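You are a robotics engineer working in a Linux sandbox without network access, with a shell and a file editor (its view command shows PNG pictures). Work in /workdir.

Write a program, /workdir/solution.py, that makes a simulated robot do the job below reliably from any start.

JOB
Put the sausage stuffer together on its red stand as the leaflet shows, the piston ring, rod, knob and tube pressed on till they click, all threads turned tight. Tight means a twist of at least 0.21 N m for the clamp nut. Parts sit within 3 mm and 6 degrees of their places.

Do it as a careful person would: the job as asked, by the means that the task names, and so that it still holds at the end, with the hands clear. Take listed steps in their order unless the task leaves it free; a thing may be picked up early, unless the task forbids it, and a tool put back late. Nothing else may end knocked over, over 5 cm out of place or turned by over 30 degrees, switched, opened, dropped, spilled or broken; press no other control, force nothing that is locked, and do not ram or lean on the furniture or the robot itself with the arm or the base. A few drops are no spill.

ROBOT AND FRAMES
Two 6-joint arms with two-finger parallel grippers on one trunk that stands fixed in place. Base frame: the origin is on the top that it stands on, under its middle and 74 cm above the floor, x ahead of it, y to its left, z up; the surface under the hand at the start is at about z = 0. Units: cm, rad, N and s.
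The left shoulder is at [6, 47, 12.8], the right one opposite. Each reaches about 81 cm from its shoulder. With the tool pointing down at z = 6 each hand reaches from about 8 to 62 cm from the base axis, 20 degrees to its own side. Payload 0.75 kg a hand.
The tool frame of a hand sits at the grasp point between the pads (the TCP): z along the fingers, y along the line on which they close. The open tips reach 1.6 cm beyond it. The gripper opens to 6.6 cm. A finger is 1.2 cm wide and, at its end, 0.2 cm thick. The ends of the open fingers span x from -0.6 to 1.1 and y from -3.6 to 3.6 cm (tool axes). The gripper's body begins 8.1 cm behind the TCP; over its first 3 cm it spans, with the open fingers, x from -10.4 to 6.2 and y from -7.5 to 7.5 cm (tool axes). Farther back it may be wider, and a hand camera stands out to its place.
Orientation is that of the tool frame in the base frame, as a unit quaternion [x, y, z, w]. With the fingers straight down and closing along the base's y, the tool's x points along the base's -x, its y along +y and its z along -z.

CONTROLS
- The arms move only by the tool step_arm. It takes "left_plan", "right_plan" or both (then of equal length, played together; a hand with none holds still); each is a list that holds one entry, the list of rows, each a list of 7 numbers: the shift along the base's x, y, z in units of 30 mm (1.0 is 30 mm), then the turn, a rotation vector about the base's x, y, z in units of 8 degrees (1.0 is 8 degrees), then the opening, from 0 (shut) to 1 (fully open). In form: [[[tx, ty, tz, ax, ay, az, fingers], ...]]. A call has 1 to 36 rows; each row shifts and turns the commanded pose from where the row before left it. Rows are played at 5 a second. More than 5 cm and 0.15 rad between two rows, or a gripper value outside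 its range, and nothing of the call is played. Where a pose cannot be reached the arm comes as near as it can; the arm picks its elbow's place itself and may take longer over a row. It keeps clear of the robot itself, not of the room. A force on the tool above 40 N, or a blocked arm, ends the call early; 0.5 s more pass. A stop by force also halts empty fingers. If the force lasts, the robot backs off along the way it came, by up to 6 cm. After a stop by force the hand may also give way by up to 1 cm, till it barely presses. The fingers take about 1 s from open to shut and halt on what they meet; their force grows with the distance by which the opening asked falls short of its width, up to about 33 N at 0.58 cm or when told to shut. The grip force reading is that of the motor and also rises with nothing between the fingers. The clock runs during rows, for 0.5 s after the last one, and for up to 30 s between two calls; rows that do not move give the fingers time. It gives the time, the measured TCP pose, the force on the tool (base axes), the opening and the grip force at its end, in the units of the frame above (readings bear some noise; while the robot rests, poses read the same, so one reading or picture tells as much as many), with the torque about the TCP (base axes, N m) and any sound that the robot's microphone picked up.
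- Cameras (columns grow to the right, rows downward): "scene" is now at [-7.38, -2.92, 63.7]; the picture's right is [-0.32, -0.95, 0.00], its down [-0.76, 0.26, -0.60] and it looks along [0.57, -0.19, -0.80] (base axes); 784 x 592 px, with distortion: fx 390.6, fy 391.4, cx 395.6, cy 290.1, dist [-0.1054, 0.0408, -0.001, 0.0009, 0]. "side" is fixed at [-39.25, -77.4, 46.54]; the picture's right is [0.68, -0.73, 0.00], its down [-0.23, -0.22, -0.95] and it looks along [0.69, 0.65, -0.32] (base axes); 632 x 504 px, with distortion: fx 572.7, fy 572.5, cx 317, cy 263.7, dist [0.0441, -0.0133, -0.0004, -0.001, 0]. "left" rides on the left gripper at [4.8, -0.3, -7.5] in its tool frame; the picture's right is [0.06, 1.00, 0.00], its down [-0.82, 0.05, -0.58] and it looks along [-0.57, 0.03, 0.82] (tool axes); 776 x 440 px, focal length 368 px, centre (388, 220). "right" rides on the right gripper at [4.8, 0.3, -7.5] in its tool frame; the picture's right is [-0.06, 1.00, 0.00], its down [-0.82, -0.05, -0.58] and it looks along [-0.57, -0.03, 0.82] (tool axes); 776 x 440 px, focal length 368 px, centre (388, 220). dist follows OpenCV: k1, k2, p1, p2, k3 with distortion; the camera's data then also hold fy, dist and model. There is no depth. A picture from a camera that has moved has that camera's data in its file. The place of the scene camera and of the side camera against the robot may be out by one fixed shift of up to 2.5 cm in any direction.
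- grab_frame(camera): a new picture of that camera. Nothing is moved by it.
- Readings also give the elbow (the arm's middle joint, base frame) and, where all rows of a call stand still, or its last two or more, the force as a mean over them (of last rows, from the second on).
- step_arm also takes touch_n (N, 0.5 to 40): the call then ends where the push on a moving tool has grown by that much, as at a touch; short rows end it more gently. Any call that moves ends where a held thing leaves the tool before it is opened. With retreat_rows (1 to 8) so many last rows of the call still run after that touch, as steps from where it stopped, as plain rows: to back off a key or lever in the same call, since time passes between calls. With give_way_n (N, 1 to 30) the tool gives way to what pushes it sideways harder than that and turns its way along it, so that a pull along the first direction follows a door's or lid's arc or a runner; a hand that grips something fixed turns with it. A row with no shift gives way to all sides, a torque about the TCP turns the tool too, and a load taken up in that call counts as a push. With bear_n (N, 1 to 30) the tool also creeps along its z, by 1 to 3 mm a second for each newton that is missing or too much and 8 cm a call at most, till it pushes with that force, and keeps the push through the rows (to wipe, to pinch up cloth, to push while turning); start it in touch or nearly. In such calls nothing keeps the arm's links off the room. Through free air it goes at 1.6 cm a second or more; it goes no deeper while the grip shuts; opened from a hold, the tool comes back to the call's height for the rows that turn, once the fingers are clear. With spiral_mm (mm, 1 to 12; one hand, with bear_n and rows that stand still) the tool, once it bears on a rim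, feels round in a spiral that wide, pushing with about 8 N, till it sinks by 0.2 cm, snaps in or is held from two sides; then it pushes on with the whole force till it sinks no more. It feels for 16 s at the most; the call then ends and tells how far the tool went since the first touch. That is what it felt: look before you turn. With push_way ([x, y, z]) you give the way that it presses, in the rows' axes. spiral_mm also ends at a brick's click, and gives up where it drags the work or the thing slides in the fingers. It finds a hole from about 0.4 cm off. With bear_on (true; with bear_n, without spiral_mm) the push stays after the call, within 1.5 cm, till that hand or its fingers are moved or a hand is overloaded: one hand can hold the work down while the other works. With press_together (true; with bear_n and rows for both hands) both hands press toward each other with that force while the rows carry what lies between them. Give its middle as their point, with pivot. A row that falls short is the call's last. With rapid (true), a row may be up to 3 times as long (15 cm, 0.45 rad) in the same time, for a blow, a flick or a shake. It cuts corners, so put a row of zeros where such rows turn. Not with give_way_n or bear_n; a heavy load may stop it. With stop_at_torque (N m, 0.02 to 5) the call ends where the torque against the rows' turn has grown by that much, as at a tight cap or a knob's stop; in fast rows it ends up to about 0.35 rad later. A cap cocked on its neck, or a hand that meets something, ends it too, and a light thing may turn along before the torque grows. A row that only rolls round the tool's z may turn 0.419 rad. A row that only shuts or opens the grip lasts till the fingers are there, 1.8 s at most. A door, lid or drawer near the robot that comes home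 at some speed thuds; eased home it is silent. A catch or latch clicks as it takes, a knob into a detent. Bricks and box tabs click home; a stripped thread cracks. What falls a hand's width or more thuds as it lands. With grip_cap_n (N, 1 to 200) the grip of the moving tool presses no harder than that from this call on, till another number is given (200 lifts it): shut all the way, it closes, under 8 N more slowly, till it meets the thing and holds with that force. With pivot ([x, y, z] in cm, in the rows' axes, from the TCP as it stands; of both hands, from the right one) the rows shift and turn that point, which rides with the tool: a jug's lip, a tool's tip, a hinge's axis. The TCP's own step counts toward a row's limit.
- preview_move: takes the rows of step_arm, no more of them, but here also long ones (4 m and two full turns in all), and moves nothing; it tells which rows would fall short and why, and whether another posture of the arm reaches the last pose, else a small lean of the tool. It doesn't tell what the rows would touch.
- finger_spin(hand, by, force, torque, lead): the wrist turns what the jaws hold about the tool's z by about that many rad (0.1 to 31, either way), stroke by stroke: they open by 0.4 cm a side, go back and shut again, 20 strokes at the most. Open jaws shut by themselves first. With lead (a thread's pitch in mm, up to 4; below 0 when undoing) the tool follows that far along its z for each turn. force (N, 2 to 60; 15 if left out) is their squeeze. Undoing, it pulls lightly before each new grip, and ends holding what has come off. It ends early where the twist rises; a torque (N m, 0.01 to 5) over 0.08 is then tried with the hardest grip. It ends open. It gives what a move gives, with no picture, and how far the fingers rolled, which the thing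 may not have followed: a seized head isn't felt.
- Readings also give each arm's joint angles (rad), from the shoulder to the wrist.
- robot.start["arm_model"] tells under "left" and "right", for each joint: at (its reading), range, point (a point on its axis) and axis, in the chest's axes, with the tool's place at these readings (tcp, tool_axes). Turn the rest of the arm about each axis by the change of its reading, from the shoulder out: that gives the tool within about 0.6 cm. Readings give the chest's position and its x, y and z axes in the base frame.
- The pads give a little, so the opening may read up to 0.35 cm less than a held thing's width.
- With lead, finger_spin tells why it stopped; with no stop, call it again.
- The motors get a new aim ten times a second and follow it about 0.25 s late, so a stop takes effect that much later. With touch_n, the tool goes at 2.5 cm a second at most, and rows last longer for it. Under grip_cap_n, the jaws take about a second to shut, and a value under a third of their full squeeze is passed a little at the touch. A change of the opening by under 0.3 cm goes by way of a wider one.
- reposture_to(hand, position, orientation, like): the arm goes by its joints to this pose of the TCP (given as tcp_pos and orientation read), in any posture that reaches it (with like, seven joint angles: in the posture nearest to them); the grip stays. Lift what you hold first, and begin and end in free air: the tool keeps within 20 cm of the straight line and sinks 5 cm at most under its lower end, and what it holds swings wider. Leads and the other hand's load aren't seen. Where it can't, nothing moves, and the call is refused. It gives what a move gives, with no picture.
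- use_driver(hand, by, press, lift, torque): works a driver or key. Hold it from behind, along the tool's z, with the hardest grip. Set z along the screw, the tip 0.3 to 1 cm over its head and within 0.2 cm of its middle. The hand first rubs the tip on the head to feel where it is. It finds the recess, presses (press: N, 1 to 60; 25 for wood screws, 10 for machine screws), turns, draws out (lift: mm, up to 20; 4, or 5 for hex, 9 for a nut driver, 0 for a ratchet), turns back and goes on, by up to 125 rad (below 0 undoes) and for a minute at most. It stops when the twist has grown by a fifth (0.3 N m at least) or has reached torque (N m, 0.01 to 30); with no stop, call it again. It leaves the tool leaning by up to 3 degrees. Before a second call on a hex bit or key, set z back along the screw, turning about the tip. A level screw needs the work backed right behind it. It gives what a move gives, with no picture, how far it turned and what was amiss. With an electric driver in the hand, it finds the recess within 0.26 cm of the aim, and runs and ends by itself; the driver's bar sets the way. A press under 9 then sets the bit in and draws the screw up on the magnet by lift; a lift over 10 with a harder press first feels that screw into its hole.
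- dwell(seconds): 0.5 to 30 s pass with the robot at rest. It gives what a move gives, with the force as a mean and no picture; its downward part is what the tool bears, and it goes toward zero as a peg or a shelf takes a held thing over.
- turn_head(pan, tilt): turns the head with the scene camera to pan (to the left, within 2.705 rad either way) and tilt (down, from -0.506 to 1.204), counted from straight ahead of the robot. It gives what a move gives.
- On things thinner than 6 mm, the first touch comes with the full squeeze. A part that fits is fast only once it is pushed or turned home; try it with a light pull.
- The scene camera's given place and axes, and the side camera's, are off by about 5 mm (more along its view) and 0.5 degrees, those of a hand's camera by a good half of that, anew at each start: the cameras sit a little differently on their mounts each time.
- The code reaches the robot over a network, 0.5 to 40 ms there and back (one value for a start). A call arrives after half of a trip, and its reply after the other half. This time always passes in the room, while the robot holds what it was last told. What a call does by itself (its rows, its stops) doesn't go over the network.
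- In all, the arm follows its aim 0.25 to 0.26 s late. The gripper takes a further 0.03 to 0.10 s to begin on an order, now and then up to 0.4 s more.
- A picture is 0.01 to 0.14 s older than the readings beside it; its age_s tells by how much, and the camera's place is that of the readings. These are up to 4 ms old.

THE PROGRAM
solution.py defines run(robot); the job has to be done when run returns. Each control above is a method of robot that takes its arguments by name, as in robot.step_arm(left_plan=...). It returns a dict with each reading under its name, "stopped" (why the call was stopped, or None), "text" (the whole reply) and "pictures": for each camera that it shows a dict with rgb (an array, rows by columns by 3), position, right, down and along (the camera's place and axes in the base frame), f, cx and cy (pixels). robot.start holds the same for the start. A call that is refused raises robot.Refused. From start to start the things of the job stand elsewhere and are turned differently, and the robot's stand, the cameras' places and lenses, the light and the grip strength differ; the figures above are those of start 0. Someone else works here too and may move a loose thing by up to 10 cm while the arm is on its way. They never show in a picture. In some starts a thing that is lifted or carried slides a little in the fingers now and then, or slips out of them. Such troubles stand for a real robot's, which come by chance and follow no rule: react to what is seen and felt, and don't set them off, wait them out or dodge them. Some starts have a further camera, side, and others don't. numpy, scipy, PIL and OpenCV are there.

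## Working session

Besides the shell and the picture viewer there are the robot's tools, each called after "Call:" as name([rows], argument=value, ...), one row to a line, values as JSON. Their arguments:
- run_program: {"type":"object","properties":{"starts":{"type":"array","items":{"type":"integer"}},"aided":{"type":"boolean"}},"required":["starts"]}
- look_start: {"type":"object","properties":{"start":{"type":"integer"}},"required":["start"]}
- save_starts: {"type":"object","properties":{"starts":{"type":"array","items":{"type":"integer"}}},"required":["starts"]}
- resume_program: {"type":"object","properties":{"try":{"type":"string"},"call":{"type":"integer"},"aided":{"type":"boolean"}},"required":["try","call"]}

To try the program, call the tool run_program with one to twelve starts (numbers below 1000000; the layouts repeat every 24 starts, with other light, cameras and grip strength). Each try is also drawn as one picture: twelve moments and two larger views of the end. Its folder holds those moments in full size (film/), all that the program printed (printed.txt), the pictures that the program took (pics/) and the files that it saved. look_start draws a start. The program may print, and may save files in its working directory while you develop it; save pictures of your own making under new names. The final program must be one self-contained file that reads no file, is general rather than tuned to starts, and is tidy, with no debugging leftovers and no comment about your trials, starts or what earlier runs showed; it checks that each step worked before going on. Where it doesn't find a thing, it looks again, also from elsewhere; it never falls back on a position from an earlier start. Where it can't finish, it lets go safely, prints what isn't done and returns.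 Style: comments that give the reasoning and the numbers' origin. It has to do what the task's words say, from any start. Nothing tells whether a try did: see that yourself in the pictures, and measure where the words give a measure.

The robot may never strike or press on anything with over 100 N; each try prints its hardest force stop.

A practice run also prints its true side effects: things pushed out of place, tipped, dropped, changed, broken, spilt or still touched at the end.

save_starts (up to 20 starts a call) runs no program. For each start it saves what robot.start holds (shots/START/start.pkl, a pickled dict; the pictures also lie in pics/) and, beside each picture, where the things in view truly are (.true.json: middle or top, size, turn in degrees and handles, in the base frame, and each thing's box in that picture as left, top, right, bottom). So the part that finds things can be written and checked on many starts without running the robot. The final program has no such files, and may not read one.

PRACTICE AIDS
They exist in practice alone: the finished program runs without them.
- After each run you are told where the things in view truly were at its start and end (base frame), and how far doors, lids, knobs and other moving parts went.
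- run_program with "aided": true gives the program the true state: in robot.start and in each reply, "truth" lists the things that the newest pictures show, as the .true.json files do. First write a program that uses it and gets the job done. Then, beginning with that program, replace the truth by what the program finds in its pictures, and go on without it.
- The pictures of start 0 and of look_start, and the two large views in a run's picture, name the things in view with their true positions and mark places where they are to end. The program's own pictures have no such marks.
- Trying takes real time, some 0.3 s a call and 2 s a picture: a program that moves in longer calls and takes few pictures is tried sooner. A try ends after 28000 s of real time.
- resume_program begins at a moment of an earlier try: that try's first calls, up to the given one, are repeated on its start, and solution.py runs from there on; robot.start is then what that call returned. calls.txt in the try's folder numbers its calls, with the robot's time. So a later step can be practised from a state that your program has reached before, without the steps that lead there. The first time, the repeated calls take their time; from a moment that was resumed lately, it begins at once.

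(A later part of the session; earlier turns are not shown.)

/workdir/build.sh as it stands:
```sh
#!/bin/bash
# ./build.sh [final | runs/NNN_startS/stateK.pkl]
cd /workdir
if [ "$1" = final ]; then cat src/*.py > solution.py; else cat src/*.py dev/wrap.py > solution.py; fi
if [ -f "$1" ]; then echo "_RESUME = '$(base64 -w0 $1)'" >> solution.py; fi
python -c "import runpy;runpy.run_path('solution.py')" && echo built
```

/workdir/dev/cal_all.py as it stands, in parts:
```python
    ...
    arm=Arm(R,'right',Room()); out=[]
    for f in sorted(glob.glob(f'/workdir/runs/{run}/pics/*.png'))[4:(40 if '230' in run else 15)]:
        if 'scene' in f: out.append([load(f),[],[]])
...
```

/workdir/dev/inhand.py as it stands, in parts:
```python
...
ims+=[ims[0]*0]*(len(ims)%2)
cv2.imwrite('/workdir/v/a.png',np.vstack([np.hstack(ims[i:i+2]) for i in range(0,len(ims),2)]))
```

View /workdir/runs/050_start277/film.png

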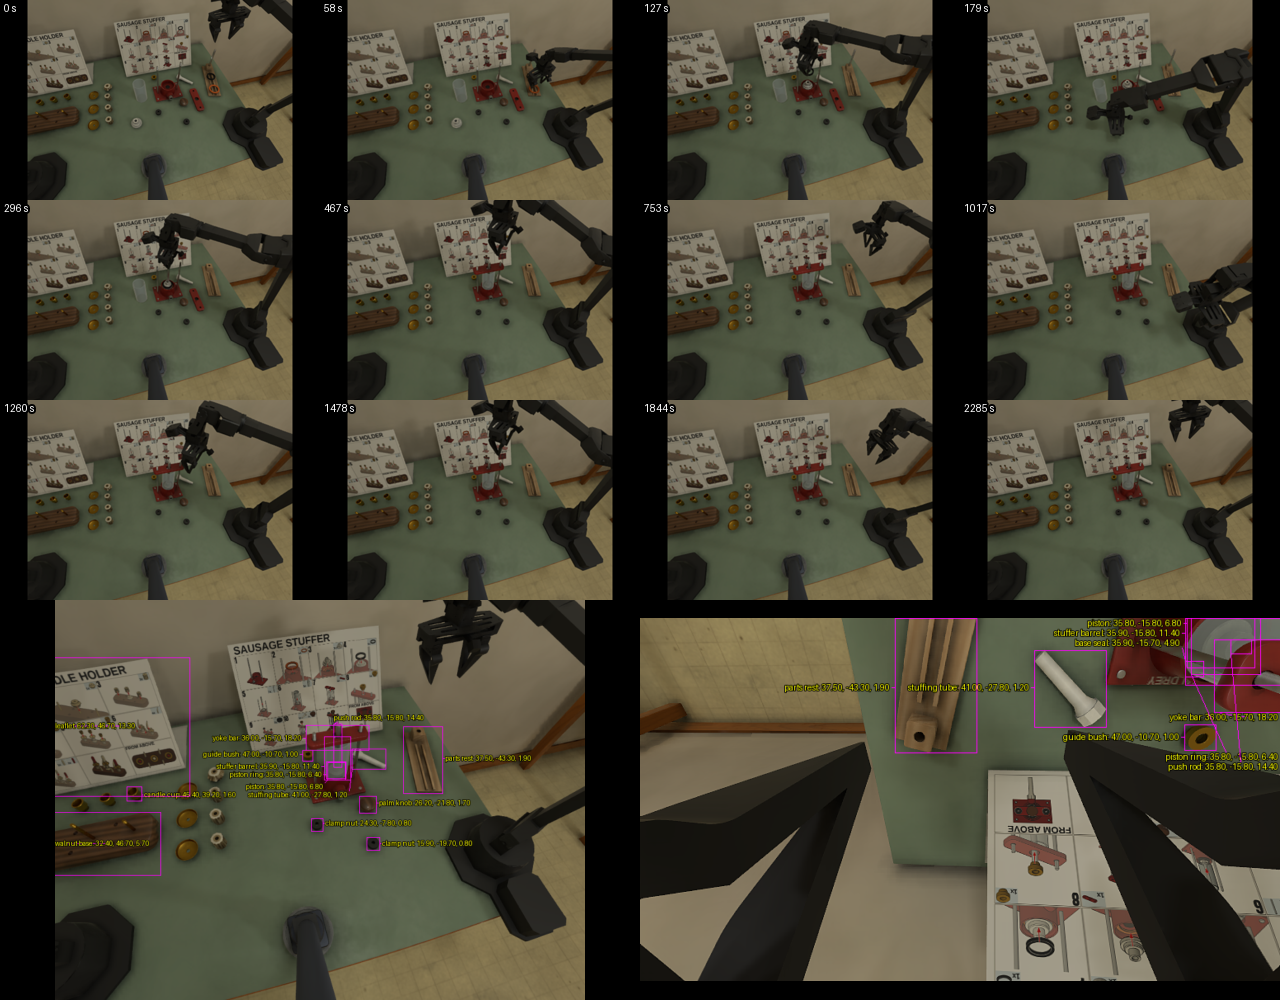

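```bash
cd /workdir && sed -n 1,367p src/g_job.py
```

```text
# ---------------------------------------------------------------- the job

# How far along the stand's axis (for the tube, the spout's) a part's underside is when it is home.
SEATS = {"seal": 4.6, "piston": 5.1, "ring": 6.0, "rod": 6.9, "barrel": 5.1, "yoke": 17.6,
         "bush": 17.66, "nut": 18.8, "knob": 20.73, "tube": 5.35}
CLICKING = "ring", "rod", "knob", "tube"

# Where a part can be held: the height on its axis that goes between the pads (0.5 cm from
# the fingertips), its width there, and the opening on the way down.
GRIPS = {
    "seal": [(0.65, 5.98, 6.6)],
    "piston": [(2.6, 2.22, 4.2), (0.45, 5.22, 6.6)],
    "ring": [(0.8, 5.17, 6.6)],
    "rod": [(9.5, 1.2, 3.6)],
    "barrel": [(9.5, 6.0, 6.6)],
    "yoke": [(0.85, 3.9, 5.6)],
    "bush": [(1.8, 3.0, 4.6)],
    "nut": [(1.15, 2.88, 4.4)],
    "knob": [(2.15, 4.35, 6.0)],
    "tube": [(1.0, 3.05, 4.8), (5, 1.7, 3.2), (8, 1.6, 3.2)],
}
# The leans of the fingers against a part's axis (degrees) at which it can be put in: best,
# least and most. The rings go in with the hand upright between the tie rods; the barrel
# must leave its lower end in view; the tube goes on from the side, below the yoke.
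LEANS = dict.fromkeys(GRIPS, (0, -50, 50)) | {
    "seal": (0, -5, 5), "ring": (0, -5, 5), "barrel": (20, 15, 60), "tube": (-55, -70, -50)}
REGRIP = 2.5  # the cost of putting a part down and gripping it anew: more than any lean within its range

# A part that slips goes down by up to 3 cm at once. Only these are long enough to stay held.
SLIP = {"rod": 3, "barrel": 3}

# Views of the stand for calibration, chosen so that every joint takes several angles:
# heading (from the direction in which the arm reaches), lean, sideways lean, TCP height.
STAND_VIEWS = [(0, 0, 0, 28), (0, 15, 0, 36), (0, 25, 0, 27), (0, 10, -25, 27), (-60, 10, 0, 27),
               (-100, -10, 0, 27), (-50, 0, 25, 27), (50, 15, 0, 27), (100, -10, 0, 27), (60, 0, -25, 27)]
# One picture shows some 25 cm of the table, so these cover what the arm reaches: the middle
# first, then the fringe, where a dropped part may roll.
TABLE_SPOTS = [(22, -40), (42, -42), (44, -4), (20, -4), (8, -24), (52, -24), (34, -56), (28, 16)]

# The least share of a part's outline that has to lie on edges for it to count as seen.
# The clear barrel gives 0.55, the others 0.6 to 1, and an empty place up to 0.4.
SEEN = 0.47
# The twist to read at a tight nut is the 0.21 N m asked for and up to 0.1 of friction in the
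# wrist. More is tried for, but the fingers slip at 0.35 to 0.6, by the strength of the grip.
ENOUGH_TWIST, TWIST = 0.33, 0.4
THREAD, PITCH = 0.75, 0.125  # how far above its seat a nut meets the thread, and the thread's pitch
ROUND_NUT = 4.6  # the opening at which turning fingers clear both the nut and the bush by 0.9 cm


def bearing(way):
    return np.degrees(np.arctan2(way[1], way[0]))


def kind_of(name):
    return name.split()[0]


def lean_of(held):
    return np.degrees(np.arctan2(-held[0, 2], -held[2, 2]))


def grasps(kind):
    """The ways to hold a part, the handiest first, as (cost, its pose in the tool frame, grip).
    Parts go to the pads' middle, 0.3 cm off the tool's axis; nuts go on the axis."""
    (best, least, most), ways = LEANS[kind], []
    pad, body = shifted(0 if kind == "nut" else 0.3, 0, TIP - 0.5), part_points(kind)
    for (k, grip), lean in itertools.product(enumerate(GRIPS[kind]), range(-135, 136, 5)):
        # A leaning finger's corner dips by up to 0.3 cm, too near the step under the piston's boss.
        spot = shifted(z=grip[0] + 0.3 * (kind == "piston" and k == 0) * abs(np.sin(np.radians(2 * lean))))
        x, y, z = put(pad @ inv(spot @ downward(90, lean)), body).T
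        if z.min() < -7 or (kind != "yoke" and (np.abs(y) > grip[2] / 2)[(z < TIP) & (np.abs(x) < 1.5)].any()):
            continue  # the part would meet the palm, or a wider stretch of it the fingers
        beyond = max(least - lean, lean - most, 0)
        cost = 0.2 * k + (REGRIP + 0.01 * beyond if beyond else 0.04 * abs(lean - best))
        ways += [(cost, pad @ inv(spot @ downward(heading, lean)), grip)
                 for heading in range(0, 360, 180 if kind == "yoke" else 15)]
    return sorted(ways, key=lambda way: way[0])


class Job:
    def __init__(self, robot):
        self.robot, self.room = robot, Room()
        self.arm = Arm(robot, "right", self.room)
        self.home = self.arm.q
        self.parts = {}  # name -> pose, loose or fitted, but not while held
        self.last_seen = {}  # name -> place, of parts that have gone from there
        self.pictures = []  # of the table, before anything is moved
        # The part in the hand: (name, pose in the tool frame), that pose as it was gripped,
        # the pictures of it since, and the opening that frees it.
        self.held, self.gripped, self.views, self.opening = None, None, [], None
        self.wants_regrip = False
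        self.clicked, self.disturbed = set(), set()  # names; a disturbed part can lie in any way
        self.failed_grasps = []  # tool poses, since the last one that worked

    @property
    def stand(self):
        return self.arm.calibration.stand

    def note(self, name, T):
        """Record where a part is, or with None that it isn't where it was."""
        if name in self.parts:
            self.last_seen[name] = self.parts.pop(name)[:2, 3]
        self.room.posts.pop(name, None)
        if T is not None:
            self.parts[name], self.room.posts[name] = T, part_posts(kind_of(name), T)

    def bodies(self, but=()):
        bodies = {name: (SOLIDS[kind_of(name)], T) for name, T in self.parts.items()}
        bodies["stand"] = SOLIDS["stand"], self.stand
        if self.held:
            bodies[self.held[0]] = SOLIDS[kind_of(self.held[0])], self.arm.pose @ self.held[1]
        return [body for name, body in bodies.items() if name not in but]

    # ------------------------------------------------------------ looking round

    def view_of(self, point, turn, height):
        """Tool pose at this height from which `point` shows above the fingers in the picture."""
        camera = turn @ self.arm.mount
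        ray = camera[:3, :3] @ [0, -0.2, 1]
        return shifted(*(point - ray * (point[2] - height - camera[2, 3]) / ray[2] - camera[:3, 3])) @ turn

    def overhead(self, point, turn):
        """A picture of `point` from well above, the camera turned by `turn` degrees from the
        arm's way. It comes in a list, which is empty if the arm can't get there."""
        arm = self.arm
        heading = bearing(point - arm.model.points[0]) + turn
        for lean, height in itertools.product((0, 15, 30, 45), (20, 26, 32)):
            q = arm.model.solve(self.view_of(point, downward(heading, lean), height))
            if q is not None and self.room.arm_gap(arm.model, q, hand_points(arm.OPEN)) > 2:
                arm.travel(q, opening=arm.OPEN)
                return [arm.look()]
        return []

    def spot_from_head(self):
        """The head camera's picture and the stand's rough pose in it; the head turns if need be."""
        for pan in None, -0.6, 0, -0.3:
            if pan is not None:
                self.robot.turn_head(pan=pan, tilt=0.85)
            scene = Picture(self.robot.grab_frame(camera="scene")["pictures"]["scene"])
            scene.table = table_hue([scene])
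            if (stand := find_stand(scene)) is not None:
                return scene, stand
        raise Stuck("the stand is nowhere to be seen")

    def calibrate(self):
        arm, frames, readings = self.arm, [], []
        scene, stand = self.spot_from_head()
        # The stand is known to 3 cm so far and the tall loose parts not at all: stay above them.
        self.room.posts["unknown"] = [(*stand[:2, 3], 40, TIE_ROD_TOP)]
        for heading, lean, sideways, height in STAND_VIEWS:
            turn = downward(bearing(stand[:3, 3] - arm.model.points[0]) + heading, lean) @ turned(x=-sideways)
            q = arm.model.solve(self.view_of(put(stand, 6 * UP), turn, height))
            if q is not None:
                arm.travel(q, opening=arm.OPEN)
                frames.append(arm.frame())
                readings.append(arm.q)
        arm.calibration = Calibration(arm.model, measure_mount(frames, arm.mount, arm.width), stand, [3, 3, 0.2])
        mount = arm.calibration.mount
        pictures = [Picture(f, arm.calibration.camera(q), mount, arm.width) for f, q in zip(frames, readings)]
        arm.table = table_hue(pictures)
        for picture in pictures:
            picture.table = arm.table
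        if arm.calibration.begin(pictures, readings) < 0.55:  # a right fit confirms about 0.8
            raise Stuck("the arm could not be calibrated on the stand")
        self.room.add_stand(self.stand)
        T = fit([scene], SOLIDS["stand"], spot_stand(scene, self.stand), spread(1.5, 0.5), (), (6, 4, 3, 2, 2))[0]
        scene.camera = self.stand @ inv(T) @ scene.camera
        self.pictures = [*pictures, scene]

    def free_cells(self):
        """Cells in which a loose part can lie: not in the robot, the stand, another part or the leaflet."""
        free = CELLS[:, 0] < self.room.leaflet_foot
        for name, posts in self.room.posts.items():
            if name not in ("clutter", "unknown", "hunted"):
                for x, y, radius, _ in posts:
                    free &= np.hypot(CELLS[:, 0] - x, CELLS[:, 1] - y) > radius - 0.5
        return free

    def accept(self, name, found, merit):
        """Note the best of these candidates for a part, if it has more than this merit. Right ones
        have 0.43 and more and wrong ones up to 0.33; steel and clear plastic get 0.6 of that."""
        merit *= 0.6 if name in ("rod", "barrel") else 1
        self.note(name, max([(merit, None), *found], key=lambda candidate: candidate[0])[1])
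        return name in self.parts

    def hunt(self, name):
        """Find a part that isn't where it was: round there, on the stand if it can have fallen
        on that, then all over the table. A plain rest on the table is the likelier, and the more
        pictures show nothing better, the fainter a likeness is followed up."""
        kind, pictures, seat = kind_of(name), [], self.place(name)[:3, 3]
        spots = [np.r_[spot, 0] for spot in [self.last_seen.get(name), *TABLE_SPOTS] if spot is not None]
        if norm((spots[0] - seat)[:2]) < 12:
            spots.insert(1, seat)
        self.room.posts["hunted"] = [(*spots[0][:2], 13, 2 * middle_of(kind)[2, 3]), (*seat[:2], 8, seat[2] + 5)]
        anyhow = name in self.disturbed
        self.disturbed.add(name)
        rests = resting(kind) + laid_out(kind) * (kind in ("seal", "ring", "rod")) if anyhow else laid_out(kind)
        on_stand = put(self.stand, grid(span(5, 0.8), span(8, 0.8), seat[2] + np.arange(0, 5, 0.8)))
        around = grid(span(16, 0.8), span(16, 0.8), [0.7, 1.5, 2.5, 3.5])
        for spot in spots:
            new = [picture for turn in (0, 70, -70) for picture in self.overhead(spot, turn)]
            if not new:
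                continue
            pictures += new
            found = search(pictures, kind, rests, self.free_cells(), self.bodies())
            if anyhow and not self.accept(name, found, 0.55):
                places = np.vstack([on_stand, spot * [1, 1, 0] + around])
                found += search_askew(new, kind, places[places[:, 0] < self.room.leaflet_foot], self.bodies())
            if self.accept(name, found, max(0.5 - 0.025 * len(pictures), 0.38)):
                del self.room.posts["hunted"]
                return
        raise Stuck(f"the {name} is nowhere to be seen")

    def survey(self):
        """Find the leaflet's foot, the parts (the plainest first), and what else covers the table."""
        def bare_table():
            like, weight = plan_view(self.pictures, "table", 0)
            return (like * (weight > 0)).max(0) > 0.3, weight.sum(0) > 0.2

        behind = bare_table()[0][:, np.abs(CELLS_Y - self.stand[1, 3]) < 14].mean(1) < 0.3
        self.room.leaflet_foot = min(CELLS_X[behind & (CELLS_X > self.stand[0, 3] + 7)], default=np.inf) - 0.6
        for spot in TABLE_SPOTS[:4]:
            self.pictures += self.overhead(np.r_[spot, 0], 0)
        names = "barrel", "yoke", "tube", "seal", "ring", "rod", "piston", "knob", "bush", "nut 1", "nut 2"
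        for name in [name for name in names if name not in self.parts]:
            kind = kind_of(name)
            self.accept(name, search(self.pictures, kind, laid_out(kind), self.free_cells(), self.bodies()), 0.38)
        for name in [name for name in names if name not in self.parts]:
            self.hunt(name)
        bare, seen = bare_table()
        free = cv2.erode(self.free_cells().reshape(bare.shape).astype(np.uint8), np.ones((7, 7), np.uint8))
        self.room.posts["clutter"] = [(CELLS_X[2 * i], CELLS_Y[2 * j], 0.3, CLUTTER_TOP)
                                      for i, j in np.argwhere(((free > 0) & ~bare & seen)[::2, ::2])]
        self.pictures = []
        del self.room.posts["unknown"]

    # ------------------------------------------------------------ picking

    def rise(self, name, tool):
        """How far above this tool pose the fingertips are well clear of the part."""
        return 2.5 + self.room.posts[name][0][3] - put(tool, TIP * UP)[2]

    def plan_grasp(self, name, without=()):
        """The best way to hold a part where it lies, handy and well clear of all but the named
        things: (cost, its pose, that in the tool frame, grip). With no way there is only the cost."""
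        arm, kind, best = self.arm, kind_of(name), (np.inf,)
        poses = [self.parts[name]]
        if kind in SYMMETRIC and abs(poses[0][2, 2]) < 0.5:  # lying, so either end can be its top
            poses.append(poses[0] @ middle_of(kind) @ turned(y=180) @ inv(middle_of(kind)))
        on_rack = put(poses[0], part_points(kind))[:, 2].min() > 0.5
        for (cost, held, grip), T in itertools.product(grasps(kind), poses):
            tool, points = T @ inv(held), hand_points(grip[2])
            sunk = max(-put(tool, points)[:, 2].min(), 0)  # a part that lies low is gripped that much higher
            tool = shifted(z=sunk) @ tool
            cost += 2 * abs(tool[2, 1]) + 3 * sunk + 2 * sum(
                norm(twist_to(tool, failed) / [2, 2, 2, 0.5, 0.5, 0.5]) < 1 for failed in self.failed_grasps)
            if cost >= best[0] or abs(tool[2, 1]) > 0.3 or sunk > 0.55:
                continue
            q = arm.model.solve(tool)
            if q is None or arm.model.solve(shifted(z=self.rise(name, tool) + 1) @ tool, q) is None:
                continue
            gap = self.room.arm_gap(arm.model, q, points, [name, *without, "clutter"])
            soft = gap if on_rack else self.room.arm_gap(arm.model, q, points, [name, *without])
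            cost += 3 * max(0, 1.5 - gap) ** 2 + 0.7 * np.clip(0.8 - soft, 0, 1.5) + 0.1 * abs(q[5])
            # The fingertips may have to be close, as when a ring lies loose on the piston.
            but_tips = points[points[:, 2] < 1]
            if cost < best[0] and self.room.arm_gap(arm.model, q, but_tips, [name, *without, "clutter"]) > 0.3:
                best = cost, T, inv(tool) @ T, grip
        return best

    def first_to_move(self, name):
        """The part itself, or a loose neighbour if putting that aside gains more than a fresh grip costs."""
        options = [(self.plan_grasp(name)[0], name)]
        if options[0][0] > REGRIP:
            options += [(self.plan_grasp(name, [other])[0] + REGRIP, other) for other, T in self.parts.items()
                        if norm((T - self.parts[name])[:2, 3]) < 15 and norm((T - self.stand)[:2, 3]) > TIE_ROD_Y + 1]
        return min(options, key=lambda option: option[0])[1]

    def sight_loose(self, name, guess):
        """A last look at a part before it is gripped: as it was thought to rest, or else tipped.
        One picture overstates an error in depth about twofold, so half of that is taken back."""
        picture = self.arm.look()
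        for tilt, least in (0.3, SEEN), (5, SEEN + 0.15):
            doubt = spread([0.45, 0.45, 0.2], [tilt, tilt, 3])
            T, share = seek(picture, SOLIDS[kind_of(name)], guess, doubt, self.bodies())
            if share > least:
                ray = (T - picture.camera)[:3, 3]
                return pose(0.5 * ray * (guess - T)[2, 3] / ray[2]) @ T
        raise Stuck(f"the {name} has been moved")

    def pick(self, name, lift=2.5):
        arm, (cost, *plan) = self.arm, self.plan_grasp(name)
        if cost == np.inf:
            self.note(name, None)  # it may have been seen wrongly
            raise Stuck(f"the {name} can't be reached")
        T, held, (z, width, opening) = plan
        self.failed_grasps.append(T @ inv(held))
        rise = self.rise(name, T @ inv(held))
        arm.travel(arm.model.solve(shifted(z=rise) @ T @ inv(held)), opening=opening)
        # Till it is in the hand, any mishap means that the part has to be looked for again.
        self.note(name, None)
        T = self.sight_loose(name, T)
        self.disturbed.add(name)
        for _ in range(3):  # a joint that sticks can take the descent too far off for a low rim
            arm.settle(shifted(z=rise - 2) @ T @ inv(held), -UP, 0.12)
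            arm.move(T @ inv(held), 0.6)
            if norm(twist_to(T @ inv(held), arm.pose)[:3]) < 0.25:
                break
        arm.grip(0)
        if abs(arm.width - width + 0.15) > 0.45:  # the pads give by about 0.15 cm
            arm.grip(opening)
            raise Stuck(f"the {name} could not be gripped")
        held = inv(arm.pose) @ T
        held[1, 3] -= put(held, z * UP)[1]  # the jaws centre it
        self.held, self.gripped, self.views, self.opening = (name, held), held, [], opening
        self.failed_grasps = []
        arm.withdraw(lift * UP)

    def plan_rest(self):
        """A free place on the table for the held part, from which it can be picked up as needed:
        the tube lying, the others as upright as the hand allows, their top towards the arm."""
        arm, held, kind = self.arm, self.steered, kind_of(self.held[0])
        points, body, shoulder = hand_points(self.opening), part_points(kind), arm.model.points[0]
        spots = grid(np.arange(12, 46, 2), np.arange(-42, 6, 2), [0])
        spots = spots[np.argsort(np.abs(norm(spots - shoulder, axis=1) - 42))]  # the handiest reach
        rests = laid_out(kind) * (kind == "tube") + [turned(y=tilt) for tilt in range(0, 130, 10)]
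        for rest, margin in itertools.product(rests, (4, 2.5, 1.5)):
            rest = min((rest @ turned(z=spin) for spin in range(0, 360, 3)), key=lambda R: (R @ inv(held))[2, 2])
            rest = shifted(z=-put(rest, np.vstack([body, put(inv(held), points[len(HAND_BODY):])]))[:, 2].min()) @ rest
            room = min(margin, put(rest @ inv(held), HAND_BODY)[:, 2].min() - 0.2)
            if room < 0.5:
                continue
            for spot, turn in itertools.product(spots, (180, 135, 225, 90, 270, 0)):
                T = shifted(*spot) @ turned(z=bearing(spot - shoulder) + turn) @ rest
                if self.room.gap(put(T, body)) < 0.5 * margin + 1:
                    continue
                low, high = (arm.model.solve(shifted(z=z) @ T @ inv(held)) for z in (0, 4))
                if low is not None and high is not None and self.room.arm_gap(arm.model, low, points) > room:
                    return T
        return None

    def lay_down(self):
        """Put the held part on the table, if the way it is held allows that."""
        name, arm, T = self.held[0], self.arm, self.plan_rest()
        if T is not None:
            self.carry_to(shifted(z=4) @ T)
            self.measure_held(arm.look())
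            arm.move(T @ inv(self.steered), 0.6, free=False)
            arm.grip(self.opening)
            self.held = None
            self.note(name, T)
            arm.withdraw(self.rise(name, arm.pose) * UP)
            if name != "tube" and T[2, 2] < 0.99:  # it has toppled, one way or the other
                self.note(name, None)

    # ------------------------------------------------------------ steering a held part

    @property
    def steered(self):
        """The held part's pose in the tool frame. A ring that has tipped between the pads is taken
        as level: it rights itself as it lands, while a leaning hand would meet the tie rods."""
        name, held = self.held
        if name not in ("seal", "ring"):
            return held
        middle = pose((held @ middle_of(name))[:3, 3])
        return middle @ turned(y=-lean_of(held)) @ inv(middle) @ held
```

```bash
cd /workdir && sed -n 457,674p src/g_job.py
```

```text
    def lower(self, goal, height, pace=0.4):
        """Aim the part at this height before its goal. Returns the height that it comes to."""
        self.arm.move(goal @ shifted(z=height) @ inv(self.steered), pace, free=False)
        return self.height(goal)

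    def line_up(self, goal, height):
        held = self.steered
        self.arm.settle(goal @ shifted(z=height) @ inv(held), -goal[:3, 2], 0.055, held[:3, 3])

    def rub(self, goal, height):
        """Bear on a rim and circle. Friction holds the part back, so its circle is a small one."""
        k = np.arange(17)
        circle = 0.3 * np.sin(k * np.pi / 16) * np.array([np.cos(0.9 * k), np.sin(0.9 * k)])
        path = [self.arm.model.solve(goal @ shifted(x, y, height) @ inv(self.steered), self.arm.q) for x, y in circle.T]
        self.arm.follow([q for q in path if q is not None], 1.5, free=False)
        return self.height(goal)

    def enter(self, place, gate, onto=None, tries=12):
        """Get the part past a rim that it meets `gate` cm before its place. If it lands on the
        rim, rub it about; then lift it, measure again and try ever farther to the sides.
        A loose part that it goes `onto` would be dragged by rubbing. The piston is measured each
        time; the rod's end is half hidden by now, so only when it may have been pushed aside."""
        passed = max(gate - 0.52, 0.33)  # a snap fit begins to bind at 0.2
        for k in range(tries):
            aside = 0.035 * np.sqrt(max(k - 1, 0)) * np.array([np.cos(2.4 * k), np.sin(2.4 * k)])
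            goal = self.observe(place, onto if onto == "piston" or k % 3 == 2 else None) @ shifted(*aside)
            self.line_up(goal, gate + 0.4)
            height = self.lower(goal, gate - 0.85)
            if height > passed and not onto:
                height = self.rub(goal, gate - 0.85)
            if height < passed or self.arm.snapped:
                return goal
            self.lower(goal, gate + 1)
        raise BadGrip(f"the {self.held[0]} doesn't go in")

    def seat(self, goal):
        """Set the part down on its seat, with a push of about 5 N, and of 10 if it stays short.
        The push is eased off again, or the hand would lunge as the fingers open."""
        if self.lower(goal, -0.3) > 0.2 and self.lower(goal, -0.7) > 0.4:
            raise BadGrip(f"the {self.held[0]} doesn't go home")
        self.arm.relax()

    def press(self, goal):
        """Push the part home till it clicks, with 30 N at the most. The arm gives 10 to 20 N
        for each cm of overtravel. The click has to hold when the push is eased off."""
        arm = self.arm
        for depth in np.arange(0.2, 2.1, 0.3):
            if arm.snapped or arm.force @ goal[:3, 2] > 30:
                break
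            self.lower(goal, -depth)
        arm.relax()
        if not arm.snapped:
            self.lower(goal, 2.5)
            raise Stuck(f"the {self.held[0]} doesn't click")
        self.clicked.add(self.held[0])

    def let_go(self, T, back=4, way=UP):
        """Leave the part at T, draw back and check it. Returns the picture."""
        arm, name = self.arm, self.held[0]
        arm.heard = ""
        arm.grip(self.opening)
        self.held = None
        self.note(name, T)
        arm.withdraw(back * way)
        if "pop" in arm.heard:
            self.clicked.discard(name)
            raise Stuck(f"the {name} has popped off")
        try:
            return self.confirm(name)
        except Stuck:
            self.note(name, None)
            raise

    def confirm(self, name, doubt=0.15):
        """A picture that shows a fitted part in its place: from here, or else from above."""
        for turn in None, 0, 70, -70:
            for picture in [self.arm.look()] if turn is None else self.overhead(self.parts[name][:3, 3], turn):
                if self.check(name, picture, doubt):
                    return picture
        raise Stuck(f"the {name} isn't in its place")

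    def check(self, name, picture, doubt=0.15):
        """Whether the picture shows a fitted part in its place. Its record is set right."""
        fix = self.sight_stand(picture)
        T, share = seek(picture, SOLIDS[kind_of(name)], fix @ self.parts[name],
                        spread([doubt, doubt, 0.05], 0.3), self.bodies([name]))
        if share > SEEN:
            self.note(name, inv(fix) @ T)
        return share > SEEN

    # ------------------------------------------------------------ the leaflet's steps
    # A gate is the height above its seat at which a part meets a rim, and follows from the outlines.

    def place(self, name, over=None):
        """Where a part belongs on the stand, or at that height in line with the part `over`."""
        side = {"nut 1": -1, "nut 2": 1}.get(name, 0)
        axis = {"tube": SPOUT, "yoke": turned(z=90)}.get(name, shifted(y=side * TIE_ROD_Y))
        T = self.stand @ axis @ shifted(z=SEATS[kind_of(name)])
        if over:
            T[:2, 3] = self.parts[over][:2, 3]
        return T

    def is_home(self, name):
        """Whether a part that had to be looked for has turned up in its place."""
        T = inv(self.place(name)) @ self.parts[name]
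        square = T[2, 2] > 0.99 and (name != "yoke" or abs(T[0, 0]) > 0.99)
        down = -0.3 < T[2, 3] < 0.3 + THREAD * (kind_of(name) == "nut")
        return square and down and norm(T[:2, 3]) < 0.7 and (name in self.clicked or name not in CLICKING)

    def fit_seal(self):
        """The cup has no room for fingers beside the seal, so it is let in from the rim."""
        place = self.bring(self.place("seal"), 4.5)
        goal = self.observe(place)
        self.line_up(goal, 2.2)
        self.lower(goal, 1.75)
        self.let_go(place)

    def fit_piston(self):
        place = self.bring(self.place("piston"), 4, 3.4)
        goal = self.observe(place)
        self.line_up(goal, 0.6)
        self.seat(goal)
        self.let_go(place)

    def fit_ring(self):
        """A landing on the rim tips it between the pads, so each try gets a fresh grip."""
        place = self.bring(self.place("ring", "piston"), 4, 5.6)
        self.press(self.enter(place, 0.76, "piston", tries=1))
        self.check("piston", self.let_go(place))

    def fit_rod(self):
        place = self.bring(self.place("rod", "piston"), 5.5, 3)
        goal = self.enter(place, 1.55, "piston")
        self.lower(goal, 0)
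        self.press(goal)
        self.let_go(place)

    def centre_piston(self):
        """The barrel has 1 mm of play round the piston and 2.5 mm in the cup, so the piston has
        to be in the cup's middle. The rod serves as a handle to set it there."""
        for tries_left in range(4, -1, -1):
            self.confirm("piston", doubt=0.3)
            for name in "ring", "rod":
                self.note(name, self.place(name, "piston"))
            if norm(twist_to(self.stand, self.parts["piston"])[:2]) < 0.15 or not tries_left:
                return
            try:
                self.pick("rod", 0.4)
                goal = self.observe(self.place("rod"))
                self.line_up(goal, 0.4)
                self.seat(goal)
            finally:
                if self.held:
                    self.note("piston", self.place("piston"))
                    self.let_go(self.place("rod"))

    def fit_barrel(self):
        """A landing on the ring drags the piston aside, so it isn't tried for long."""
        place = self.bring(self.place("barrel", "piston"), 18.5)
        goal = self.observe(place)
        self.lower(goal, 12, 1.5)
        self.arm.move(goal @ shifted(z=3.5) @ inv(self.steered))
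        self.seat(self.enter(place, 1.6, "piston", tries=2))
        self.let_go(place, 9)

    def fit_yoke(self):
        """It passes the push rod, the tie rods' ends, and the shoulders below their threads.
        The fingers open only so far that their tips could be 0.7 cm into the barrel and not wedge."""
        place = self.bring(self.place("yoke"), 6.2, 4.6)
        goal = self.observe(place)
        self.line_up(goal, 4.7)
        self.lower(goal, 3.8)
        self.enter(place, 3.16)
        self.seat(self.enter(place, 1.2))
        self.check("rod", self.let_go(place, 6))

    def fit_bush(self):
        """It goes over the rod first, and then takes the rod along to the yoke's hole."""
        place = self.bring(self.place("bush", "rod"), 6.2, 4)
        self.lower(self.enter(place, 4.2, "rod"), 1.9)
        place = pose(self.place("bush", "yoke")[:3, 3], place[:3, :3])
        self.seat(self.enter(place, 1.14))
        self.check("rod", self.let_go(place, 5))

    def fit_nut(self):
        """It slips over the tie rod's end and comes to rest where the thread begins."""
        place = self.bring(self.place(self.held[0]), 4.5, 3.8)
        self.lower(self.enter(place, 1.96), THREAD)
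        self.let_go(place @ shifted(z=THREAD))

    def fit_knob(self):
        place = self.bring(self.place("knob", "bush"), 4, 5.4)
        self.press(self.enter(place, 1.17, "rod"))
        self.let_go(place)

    def fit_tube(self):
        place = self.bring(self.place("tube"), 3.2)
        self.press(self.enter(place, 1.2))
        self.let_go(place, 5, -self.arm.pose[:3, 2])

    def mount(self, name):
        if self.held and (self.wants_regrip or self.held[0] != name):
            self.lay_down()
        if not self.held:
            # A neighbour that went astray while it was put aside would be an unseen obstacle.
            for lost in sorted(({name} | (self.last_seen.keys() - self.clicked)) - self.parts.keys()):
                self.hunt(lost)
            if self.is_home(name):
                return
            if name == "barrel":
                self.centre_piston()
            if name == "knob":  # tightening has shifted the yoke, and the bush and the rod with it
                self.confirm("bush")
            first = self.first_to_move(name)
            self.pick(first, 5 if first == "rod" else 2.5)  # the rod stands deep in its block
        if self.held[0] != name:
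            raise Stuck(f"the {self.held[0]} has to be put aside first")
        getattr(self, "fit_" + kind_of(name))()
```

```bash
cd /workdir && grep -n "^def \|^class " src/c_see2.py | tr '\n' ' '; sed -n '/^def seek/,/^def spot_stand/p' src/c_see2.py | head -170
```

```text
28:def likeness(hue, kind): 33:def table_hue(pictures): 43:def plan_view(pictures, kind, z): 56:def footprint(kind, T): 70:def middle_of(kind): 76:def resting(kind): 95:def laid_out(kind): 103:def colour_heights(kind, rest): 111:def search(pictures, kind, rests, allowed, others, count=4): 142:def attitudes(kind): 152:def search_askew(pictures, kind, places, others): 200:def find_stand(picture): 218:def spot_stand(picture, guess): 
```

```bash
cd /workdir && sed -n 108,198p src/c_see2.py; sed -n '/^def seek/,/^$/p' src/c_see.py; grep -n "def evidence" -A32 src/c_see.py
```

```text
    return [0.25 * z.min() + 0.75 * z.max() if abs(rest[2, 2]) > 0.99 else z.mean()]


def search(pictures, kind, rests, allowed, others, count=4):
    """Candidates for a part among the allowed cells, best first, as (merit, pose).

    Colour proposes them; the merit joins it with the share of the outline found as edges.
    """
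    found = []
    for rest in rests:
        headings = range(0, 360, 12) if kind == "yoke" or abs(rest[2, 2]) < 0.99 else [0]
        views = [plan_view(pictures, kind, z) for z in colour_heights(kind, rest)]
        like = np.mean([(v * w).sum(0) / (w.sum(0) + 0.02) for v, w in views], 0)
        answers = np.array([cv2.filter2D(like, -1, footprint(kind, turned(z=h) @ rest)) for h in headings])
        score = np.where(allowed, answers.max(0).ravel(), 0)
        for _ in range(count):
            cell = score.argmax()
            if score[cell] < max(0.1, 0.4 * max([c for c, _ in found], default=0)):
                break
            heading = headings[answers.reshape(len(headings), -1)[:, cell].argmax()]
            found.append((score[cell], shifted(*CELLS[cell]) @ turned(z=heading) @ rest))
            score[norm(CELLS - CELLS[cell], axis=1) < 2.5] = 0
    ranked = []
    for colour, T in sorted(found, key=lambda f: -f[0])[:count * len(rests)]:
        middle = (T @ middle_of(kind))[None, :3, 3]
        clear = [p for p in pictures if p.shows(middle, others)[0]]
        clear = sorted(clear, key=lambda p: norm(p.camera[:3, 3] - middle))[:4]
        if clear:
            T = fit(clear, SOLIDS[kind], T, spread([0.5, 0.5, 0.01], [0.1, 0.1, 6]), others, (8, 6, 4, 3, 2))[0]
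            share = np.mean([p.evidence(SOLIDS[kind], T, others, 2)[2] for p in clear])
            ranked.append((share * np.sqrt(colour), T))
    return sorted(ranked, key=lambda f: -f[0])


def attitudes(kind):
    """Turns that cover the ways in which a part can lie, closely enough for a fit to take over."""
    if kind == "yoke":
        turns = [turned(z=h) @ turned(y=tilt) for h in range(0, 180, 12) for tilt in span(30, 15)]
    else:
        turns = [turned(z=h) @ turned(y=tilt) for tilt in np.arange(0, 91 if kind in SYMMETRIC else 181, 22.5)
                 for h in np.arange(0, 360, 25 / max(np.sin(np.radians(tilt)), 0.01))]
    return np.array(turns)[:, :3, :3]


def search_askew(pictures, kind, places, others):
    """Like `search`, for a part that leans on something or has fallen on the stand, its middle
    near one of `places`. At the likeliest places, each attitude climbs to where the colour is
    on the body and not round it; the edges then decide between the attitudes."""
    dice, solids, centre, turns = np.random.default_rng(0), SOLIDS[kind], inv(middle_of(kind)), attitudes(kind)
    body = dice.permutation(put(centre, part_points(kind)))[:60]
    body -= 0.12 * unit(body)
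    ways = np.array([(np.cos(a), np.sin(a)) for a in np.arange(12) * np.pi / 6])
    maps = [cv2.GaussianBlur(likeness(p.hue - p.table, kind), (0, 0), 1.5) * p.open for p in pictures]
    for (p, like), T in itertools.product(zip(pictures, maps), [T for twin, T in others if twin is solids]):
        cv2.fillConvexPoly(like, cv2.convexHull(np.int32(p.project(put(T, part_points(kind))))), 0)

    def colour(middles, turns):
        points, total = middles[:, None] + body @ turns.transpose(0, 2, 1), 0
        for p, like in zip(pictures, maps):
            on = p.project(points)
            off = np.take_along_axis(on, (on @ ways.T).argmax(1)[..., None], 1) + 7 * ways
            total += np.sqrt(np.maximum(p.read(like, on).mean(1) - 1.3 * p.read(like, off).mean(1), 0))
        return total / len(pictures)

    likely, most, found = colour(places, dice.choice(turns, len(places))), 0, []
    for _ in range(5):
        middles = np.tile(places[likely.argmax()], (len(turns), 1))
        likely[norm(places - middles[0], axis=1) < 4] = 0
        score = colour(middles, turns)
        for step in np.geomspace(0.8, 0.08, 60):
            tried = middles + dice.normal(0, step, middles.shape)
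            new = colour(tried, turns)
            middles[new > score], score = tried[new > score], np.maximum(new, score)
        best = pose(middles[score.argmax()], turns[score.argmax()])
        clear = [p for p in pictures if p.shows(put(best, 1.2 * body), others).mean() > 0.3]
        if len(clear) < 2 or score.max() < 0.3:
            continue
        reaches = np.geomspace(0.8 * clear[0].focal[0] / norm(clear[0].camera[:3, 3] - best[:3, 3]), 3, 5)
        fits = [fit(clear, solids, pose(middles[k], turns[k]) @ centre, spread(0.4, 10), (), reaches)
                for k in np.flatnonzero(score > 0.6 * score.max())]
        upright = [seek(p, solids, pose(best[:3, 3]) @ centre, spread(0.35, 3), others) for p in clear]
        for T, *_ in sorted(fits, key=lambda f: -f[1])[:8] + upright:
            T = fit(clear, solids, T, spread(0.4, 10), others, (6, 4, 3, 2))[0]
            # Each picture gets 1 mm of play. Right fits then have a share of 0.65 and more and wrong
            # ones up to 0.6, except the part upside down, which explains fewer edges.
            shares = np.array([fit([p], solids, T, spread(0.1, 1), others, (5, 3, 2, 2))[1] for p in clear])
            explained = (shares - 0.35) @ [len(p.outline(solids, T, others)[0]) for p in clear]
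            if shares.mean() > 0.62 and explained > most:
                most, found = explained, [(shares.mean() ** 2 * np.sqrt(score.max()), T)]
    return found

def seek(picture, solids, guess, doubt, others):
    """Fit a body that may lie too far from the guess for the nearest edges to be its own:
    start from the best of many poses within the doubt. Returns its pose and share."""
    twists = np.random.default_rng(0).normal(size=(1500, 6)) @ np.linalg.cholesky(doubt).T
    best = twists[np.argsort(-picture.support(solids, guess, others, twists))[:4]]
    starts = [guess] + [nudge(guess, twist) for twist in best]
    fits = [fit([picture], solids, guess, doubt, others, (6, 5, 4, 3, 2, 2), start) for start in starts]
    return max(fits, key=lambda f: f[1])[:2]

101:    def evidence(self, solids, T, others, reach):
102-        """What the edges say about a twist of the body: information matrix, pull, and the
103-        share of its visible outline that lies on an edge of the picture."""
104-        points, normals = self.outline(solids, T, others)
105-        if len(points) < 8:
106-            return np.zeros((6, 6)), np.zeros(6), 0.0
107-        pixels = self.project(points)
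108-        offset, strength = self.nearest_edges(pixels, normals, reach)
109-        slide = np.stack([((self.project(points + 0.01 * e) - pixels) * normals).sum(1) / 0.01
110-                          for e in EYE[:3, :3]], 1)
111-        J = np.c_[slide, np.cross(points - T[:3, 3], slide)]
112-        # A clear edge is good to 0.7 px; faint ones (grain is about 2) and far ones count less.
113-        weight = np.clip((strength - 2) / 8, 0, 1) / (1 + (offset / (0.3 * reach)) ** 2) / 0.7 ** 2
114-        share = np.mean((strength > 3.5) & (np.abs(offset) < 1.2))
115-        return J.T @ (J * weight[:, None]), J.T @ (weight * offset), share
116-
117-
118-def contrast(change):
119-    """Size of a change of colour; hue counts double, as shadows and gloss leave it alone."""
120-    grey = change.mean(-1)
121-    return np.sqrt(grey ** 2 + 4 * ((change - grey[..., None]) ** 2).sum(-1))
122-
123-
124-def spread(shift, turn_degrees, axes=EYE):
125-    """Covariance of a twist from its standard deviations along the given axes."""
126-    sigma = np.r_[np.broadcast_to(shift, 3), np.radians(np.broadcast_to(turn_degrees, 3))]
127-    return in_axes(axes) @ np.diag(sigma ** 2) @ in_axes(axes).T
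128-
129-
130-def fit(pictures, solids, guess, doubt, others=(), reaches=(8, 6, 4, 3, 2.5, 2), start=None):
131-    """Pull a body onto the edges in the pictures, held to `guess` by the covariance `doubt`.
132-
133-    Returns its pose, the best share of outline that any picture confirms, and the covariance.
```

```bash
cd /workdir && ./build.sh; cat dev/state.py | head -40; sed -n 80,140p dev/wrap.py
```

```text
built
# state.py: load a saved Job state offline
exec(open('/workdir/dev/lib.py').read())
class U(pickle.Unpickler):
    def persistent_load(s,k): return None if k=='robot' else globals()[k]
def state(run,k):
    n,step,d=U(open(f'/workdir/runs/{run}/state{k}.pkl','rb')).load()
    j=Job.__new__(Job);j.__dict__=d;return j
                if isinstance(r, (tuple, float, bool, int)) and len(str(r)) < 80: print(f"< {n} {r}")
                if n == "survey":
                    print("stand", self.stand[:2, 3], np.degrees(rotvec(self.stand[:3, :3])[2]), "cal", self.arm.calibration.x[:12] * 1e3, "foot", self.room.leaflet_foot, "clutter", len(self.room.posts["clutter"]))
                    print({k: T[:3, 3].round(1).tolist() for k, T in self.parts.items()})
                return r
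            return g
        setattr(cls, n, make(getattr(cls, n), n))
_lower, _settle = Job.lower, Arm.settle
def _lower2(self, goal, *a):
    r = _lower(self, goal, *a); H = self.arm.pose @ self.steered
    print(f"    lower to {a[0]:.2f}: {r:.2f} aside(base) {(H[:3, 3] - put(goal, r * UP)) * 10}"); return r
def _settle2(self, goal, way, tol, point=(0, 0, 0)):
    _settle(self, goal, way, tol, point); print("    settled", (put(self.pose, point) - put(goal, point)) * 10)
Job.lower, Arm.settle = _lower2, _settle2
_trace(Job, *globals().get("_TRACED", "survey pick bring let_go hunt press tighten enter lay_down rub sight_nut".split()))
# state after each step, for resume_program
_CL = {c.__name__: c for c in (Job, Arm, Room, Kinematics, Calibration, Picture)}
class _P(_pk.Pickler):
    def persistent_id(s, o):
        if isinstance(o, _Rec): return "robot"
        if isinstance(o, type) and o.__name__ in _CL: return o.__name__
class _U(_pk.Unpickler):
    def persistent_load(s, k): return _ST["robot"] if k == "robot" else _CL[k]
_attempt = Job.attempt
def _attempt2(self, *a):
    _ST["step"] = _ST.get("step", 0) + 1
    if _ST["step"] <= _ST.get("skip", 0): return True
    if _ST["step"] > globals().get("_LAST", 99): raise SystemError("stopped on purpose")
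    r = _attempt(self, *a)
    print(f"= step {_ST['step']} {a} done at call {_ST['n']} cpu{_tm.process_time():.0f}")
    if r and _ST["step"] > 1:
        with open(f"state{_ST['step']}.pkl", "wb") as h: _P(h).dump((_ST["n"], _ST["step"], dict(self.__dict__, views=[])))
    return r
Job.attempt = _attempt2
_init = Job.__init__
def _new(self, robot):
    _ST["robot"] = robot
    if "_RESUME" in globals():
        import io, base64
        _ST["n"], _ST["skip"], self.__dict__ = _U(io.BytesIO(base64.b64decode(_RESUME))).load()
        self.arm.read(robot.start)
    else: _init(self, robot)
    _ST["job"] = self
Job.__init__ = _new
_run = run
def run(robot):
    st = robot.start
    _LOG.append(dict(n=0, name="start", kw={}, r={k: v for k, v in st.items() if k != "pictures"}, pics={c: dict(p, rgb=cv2.imencode(".png", p["rgb"])[1]) for c, p in (st.get("pictures") or {}).items()}))
    try:
        import contextlib
        with open("trace.txt", "w", buffering=1) as f, contextlib.redirect_stdout(f):
            try: _run(_Rec(robot))
            except Exception: print(_tb.format_exc())
    finally:
        _pk.dump(dict(log=_LOG, fits=_FITS), open("log.pkl", "wb"))
        T = open("trace.txt").read().split("\n")
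        print("\n".join([l[:200] for l in T if l and not l.startswith((" ", ">", "<", "{", "stand ", "="))][-8:]))
```

```bash
cd /workdir && cat > dev/picsat.py <<'E'
# picsat.py RUN t0 t1 [cols] : montage of the hand pictures taken between two times
import sys,glob,json,cv2,numpy as np
run,t0,t1=sys.argv[1],float(sys.argv[2]),float(sys.argv[3]); cols=int(sys.argv[4]) if len(sys.argv)>4 else 3
calls=[l.split() for l in open(f'/workdir/runs/{run}/calls.txt')]
grabs=[(int(c[0]),float(c[1])) for c in calls if c[3]=='grab_frame']
files=[f for f in sorted(glob.glob(f'/workdir/runs/{run}/pics/*.png'),key=lambda f:int(f.split('/')[-1].split('_')[0])) if not f.split('/')[-1].startswith('000')]
print(len(grabs),len(files))
ims=[]
for (n,t),f in zip(grabs,files):
    if t0<=t<=t1:
        im=cv2.resize(cv2.rotate(cv2.imread(f),cv2.ROTATE_180),(1500//cols,int(1500//cols*440/776)),interpolation=cv2.INTER_AREA)
        cv2.putText(im,f'#{n} {t}s {f.split("/")[-1][:4]}',(4,16),0,0.5,(0,255,255),1); ims.append(im)
while len(ims)%cols: ims.append(0*ims[0])
cv2.imwrite('/workdir/v/a.png',np.vstack([np.hstack(ims[i:i+cols]) for i in range(0,len(ims),cols)]))
E
python dev/picsat.py 050_start277 385 500 4; awk '$2>385 && $2<470' runs/050_start277/calls.txt | awk '{printf "%s:%s%s ", $1,$2,($4=="grab_frame"?"G":"")}'
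```

```text
281 281
255:385.2 256:386.6 257:387.9 258:388.8 259:390.0 260:392.7 261:392.7G 262:397.9 263:397.9G 264:399.0 265:400.2 266:401.6 267:402.7 268:402.7G 269:409.8 270:409.8G 271:410.9 272:412.3 273:413.6 274:414.9 275:416.1 276:416.1G 277:417.3 278:418.6 279:420.0 280:421.3 281:422.6 282:423.9 283:425.3 284:426.4 285:426.4G 286:427.6 287:428.8 288:432.2 289:432.2G 290:435.7 291:435.7G 292:440.9 293:440.9G 294:467.4 295:467.5G 
```

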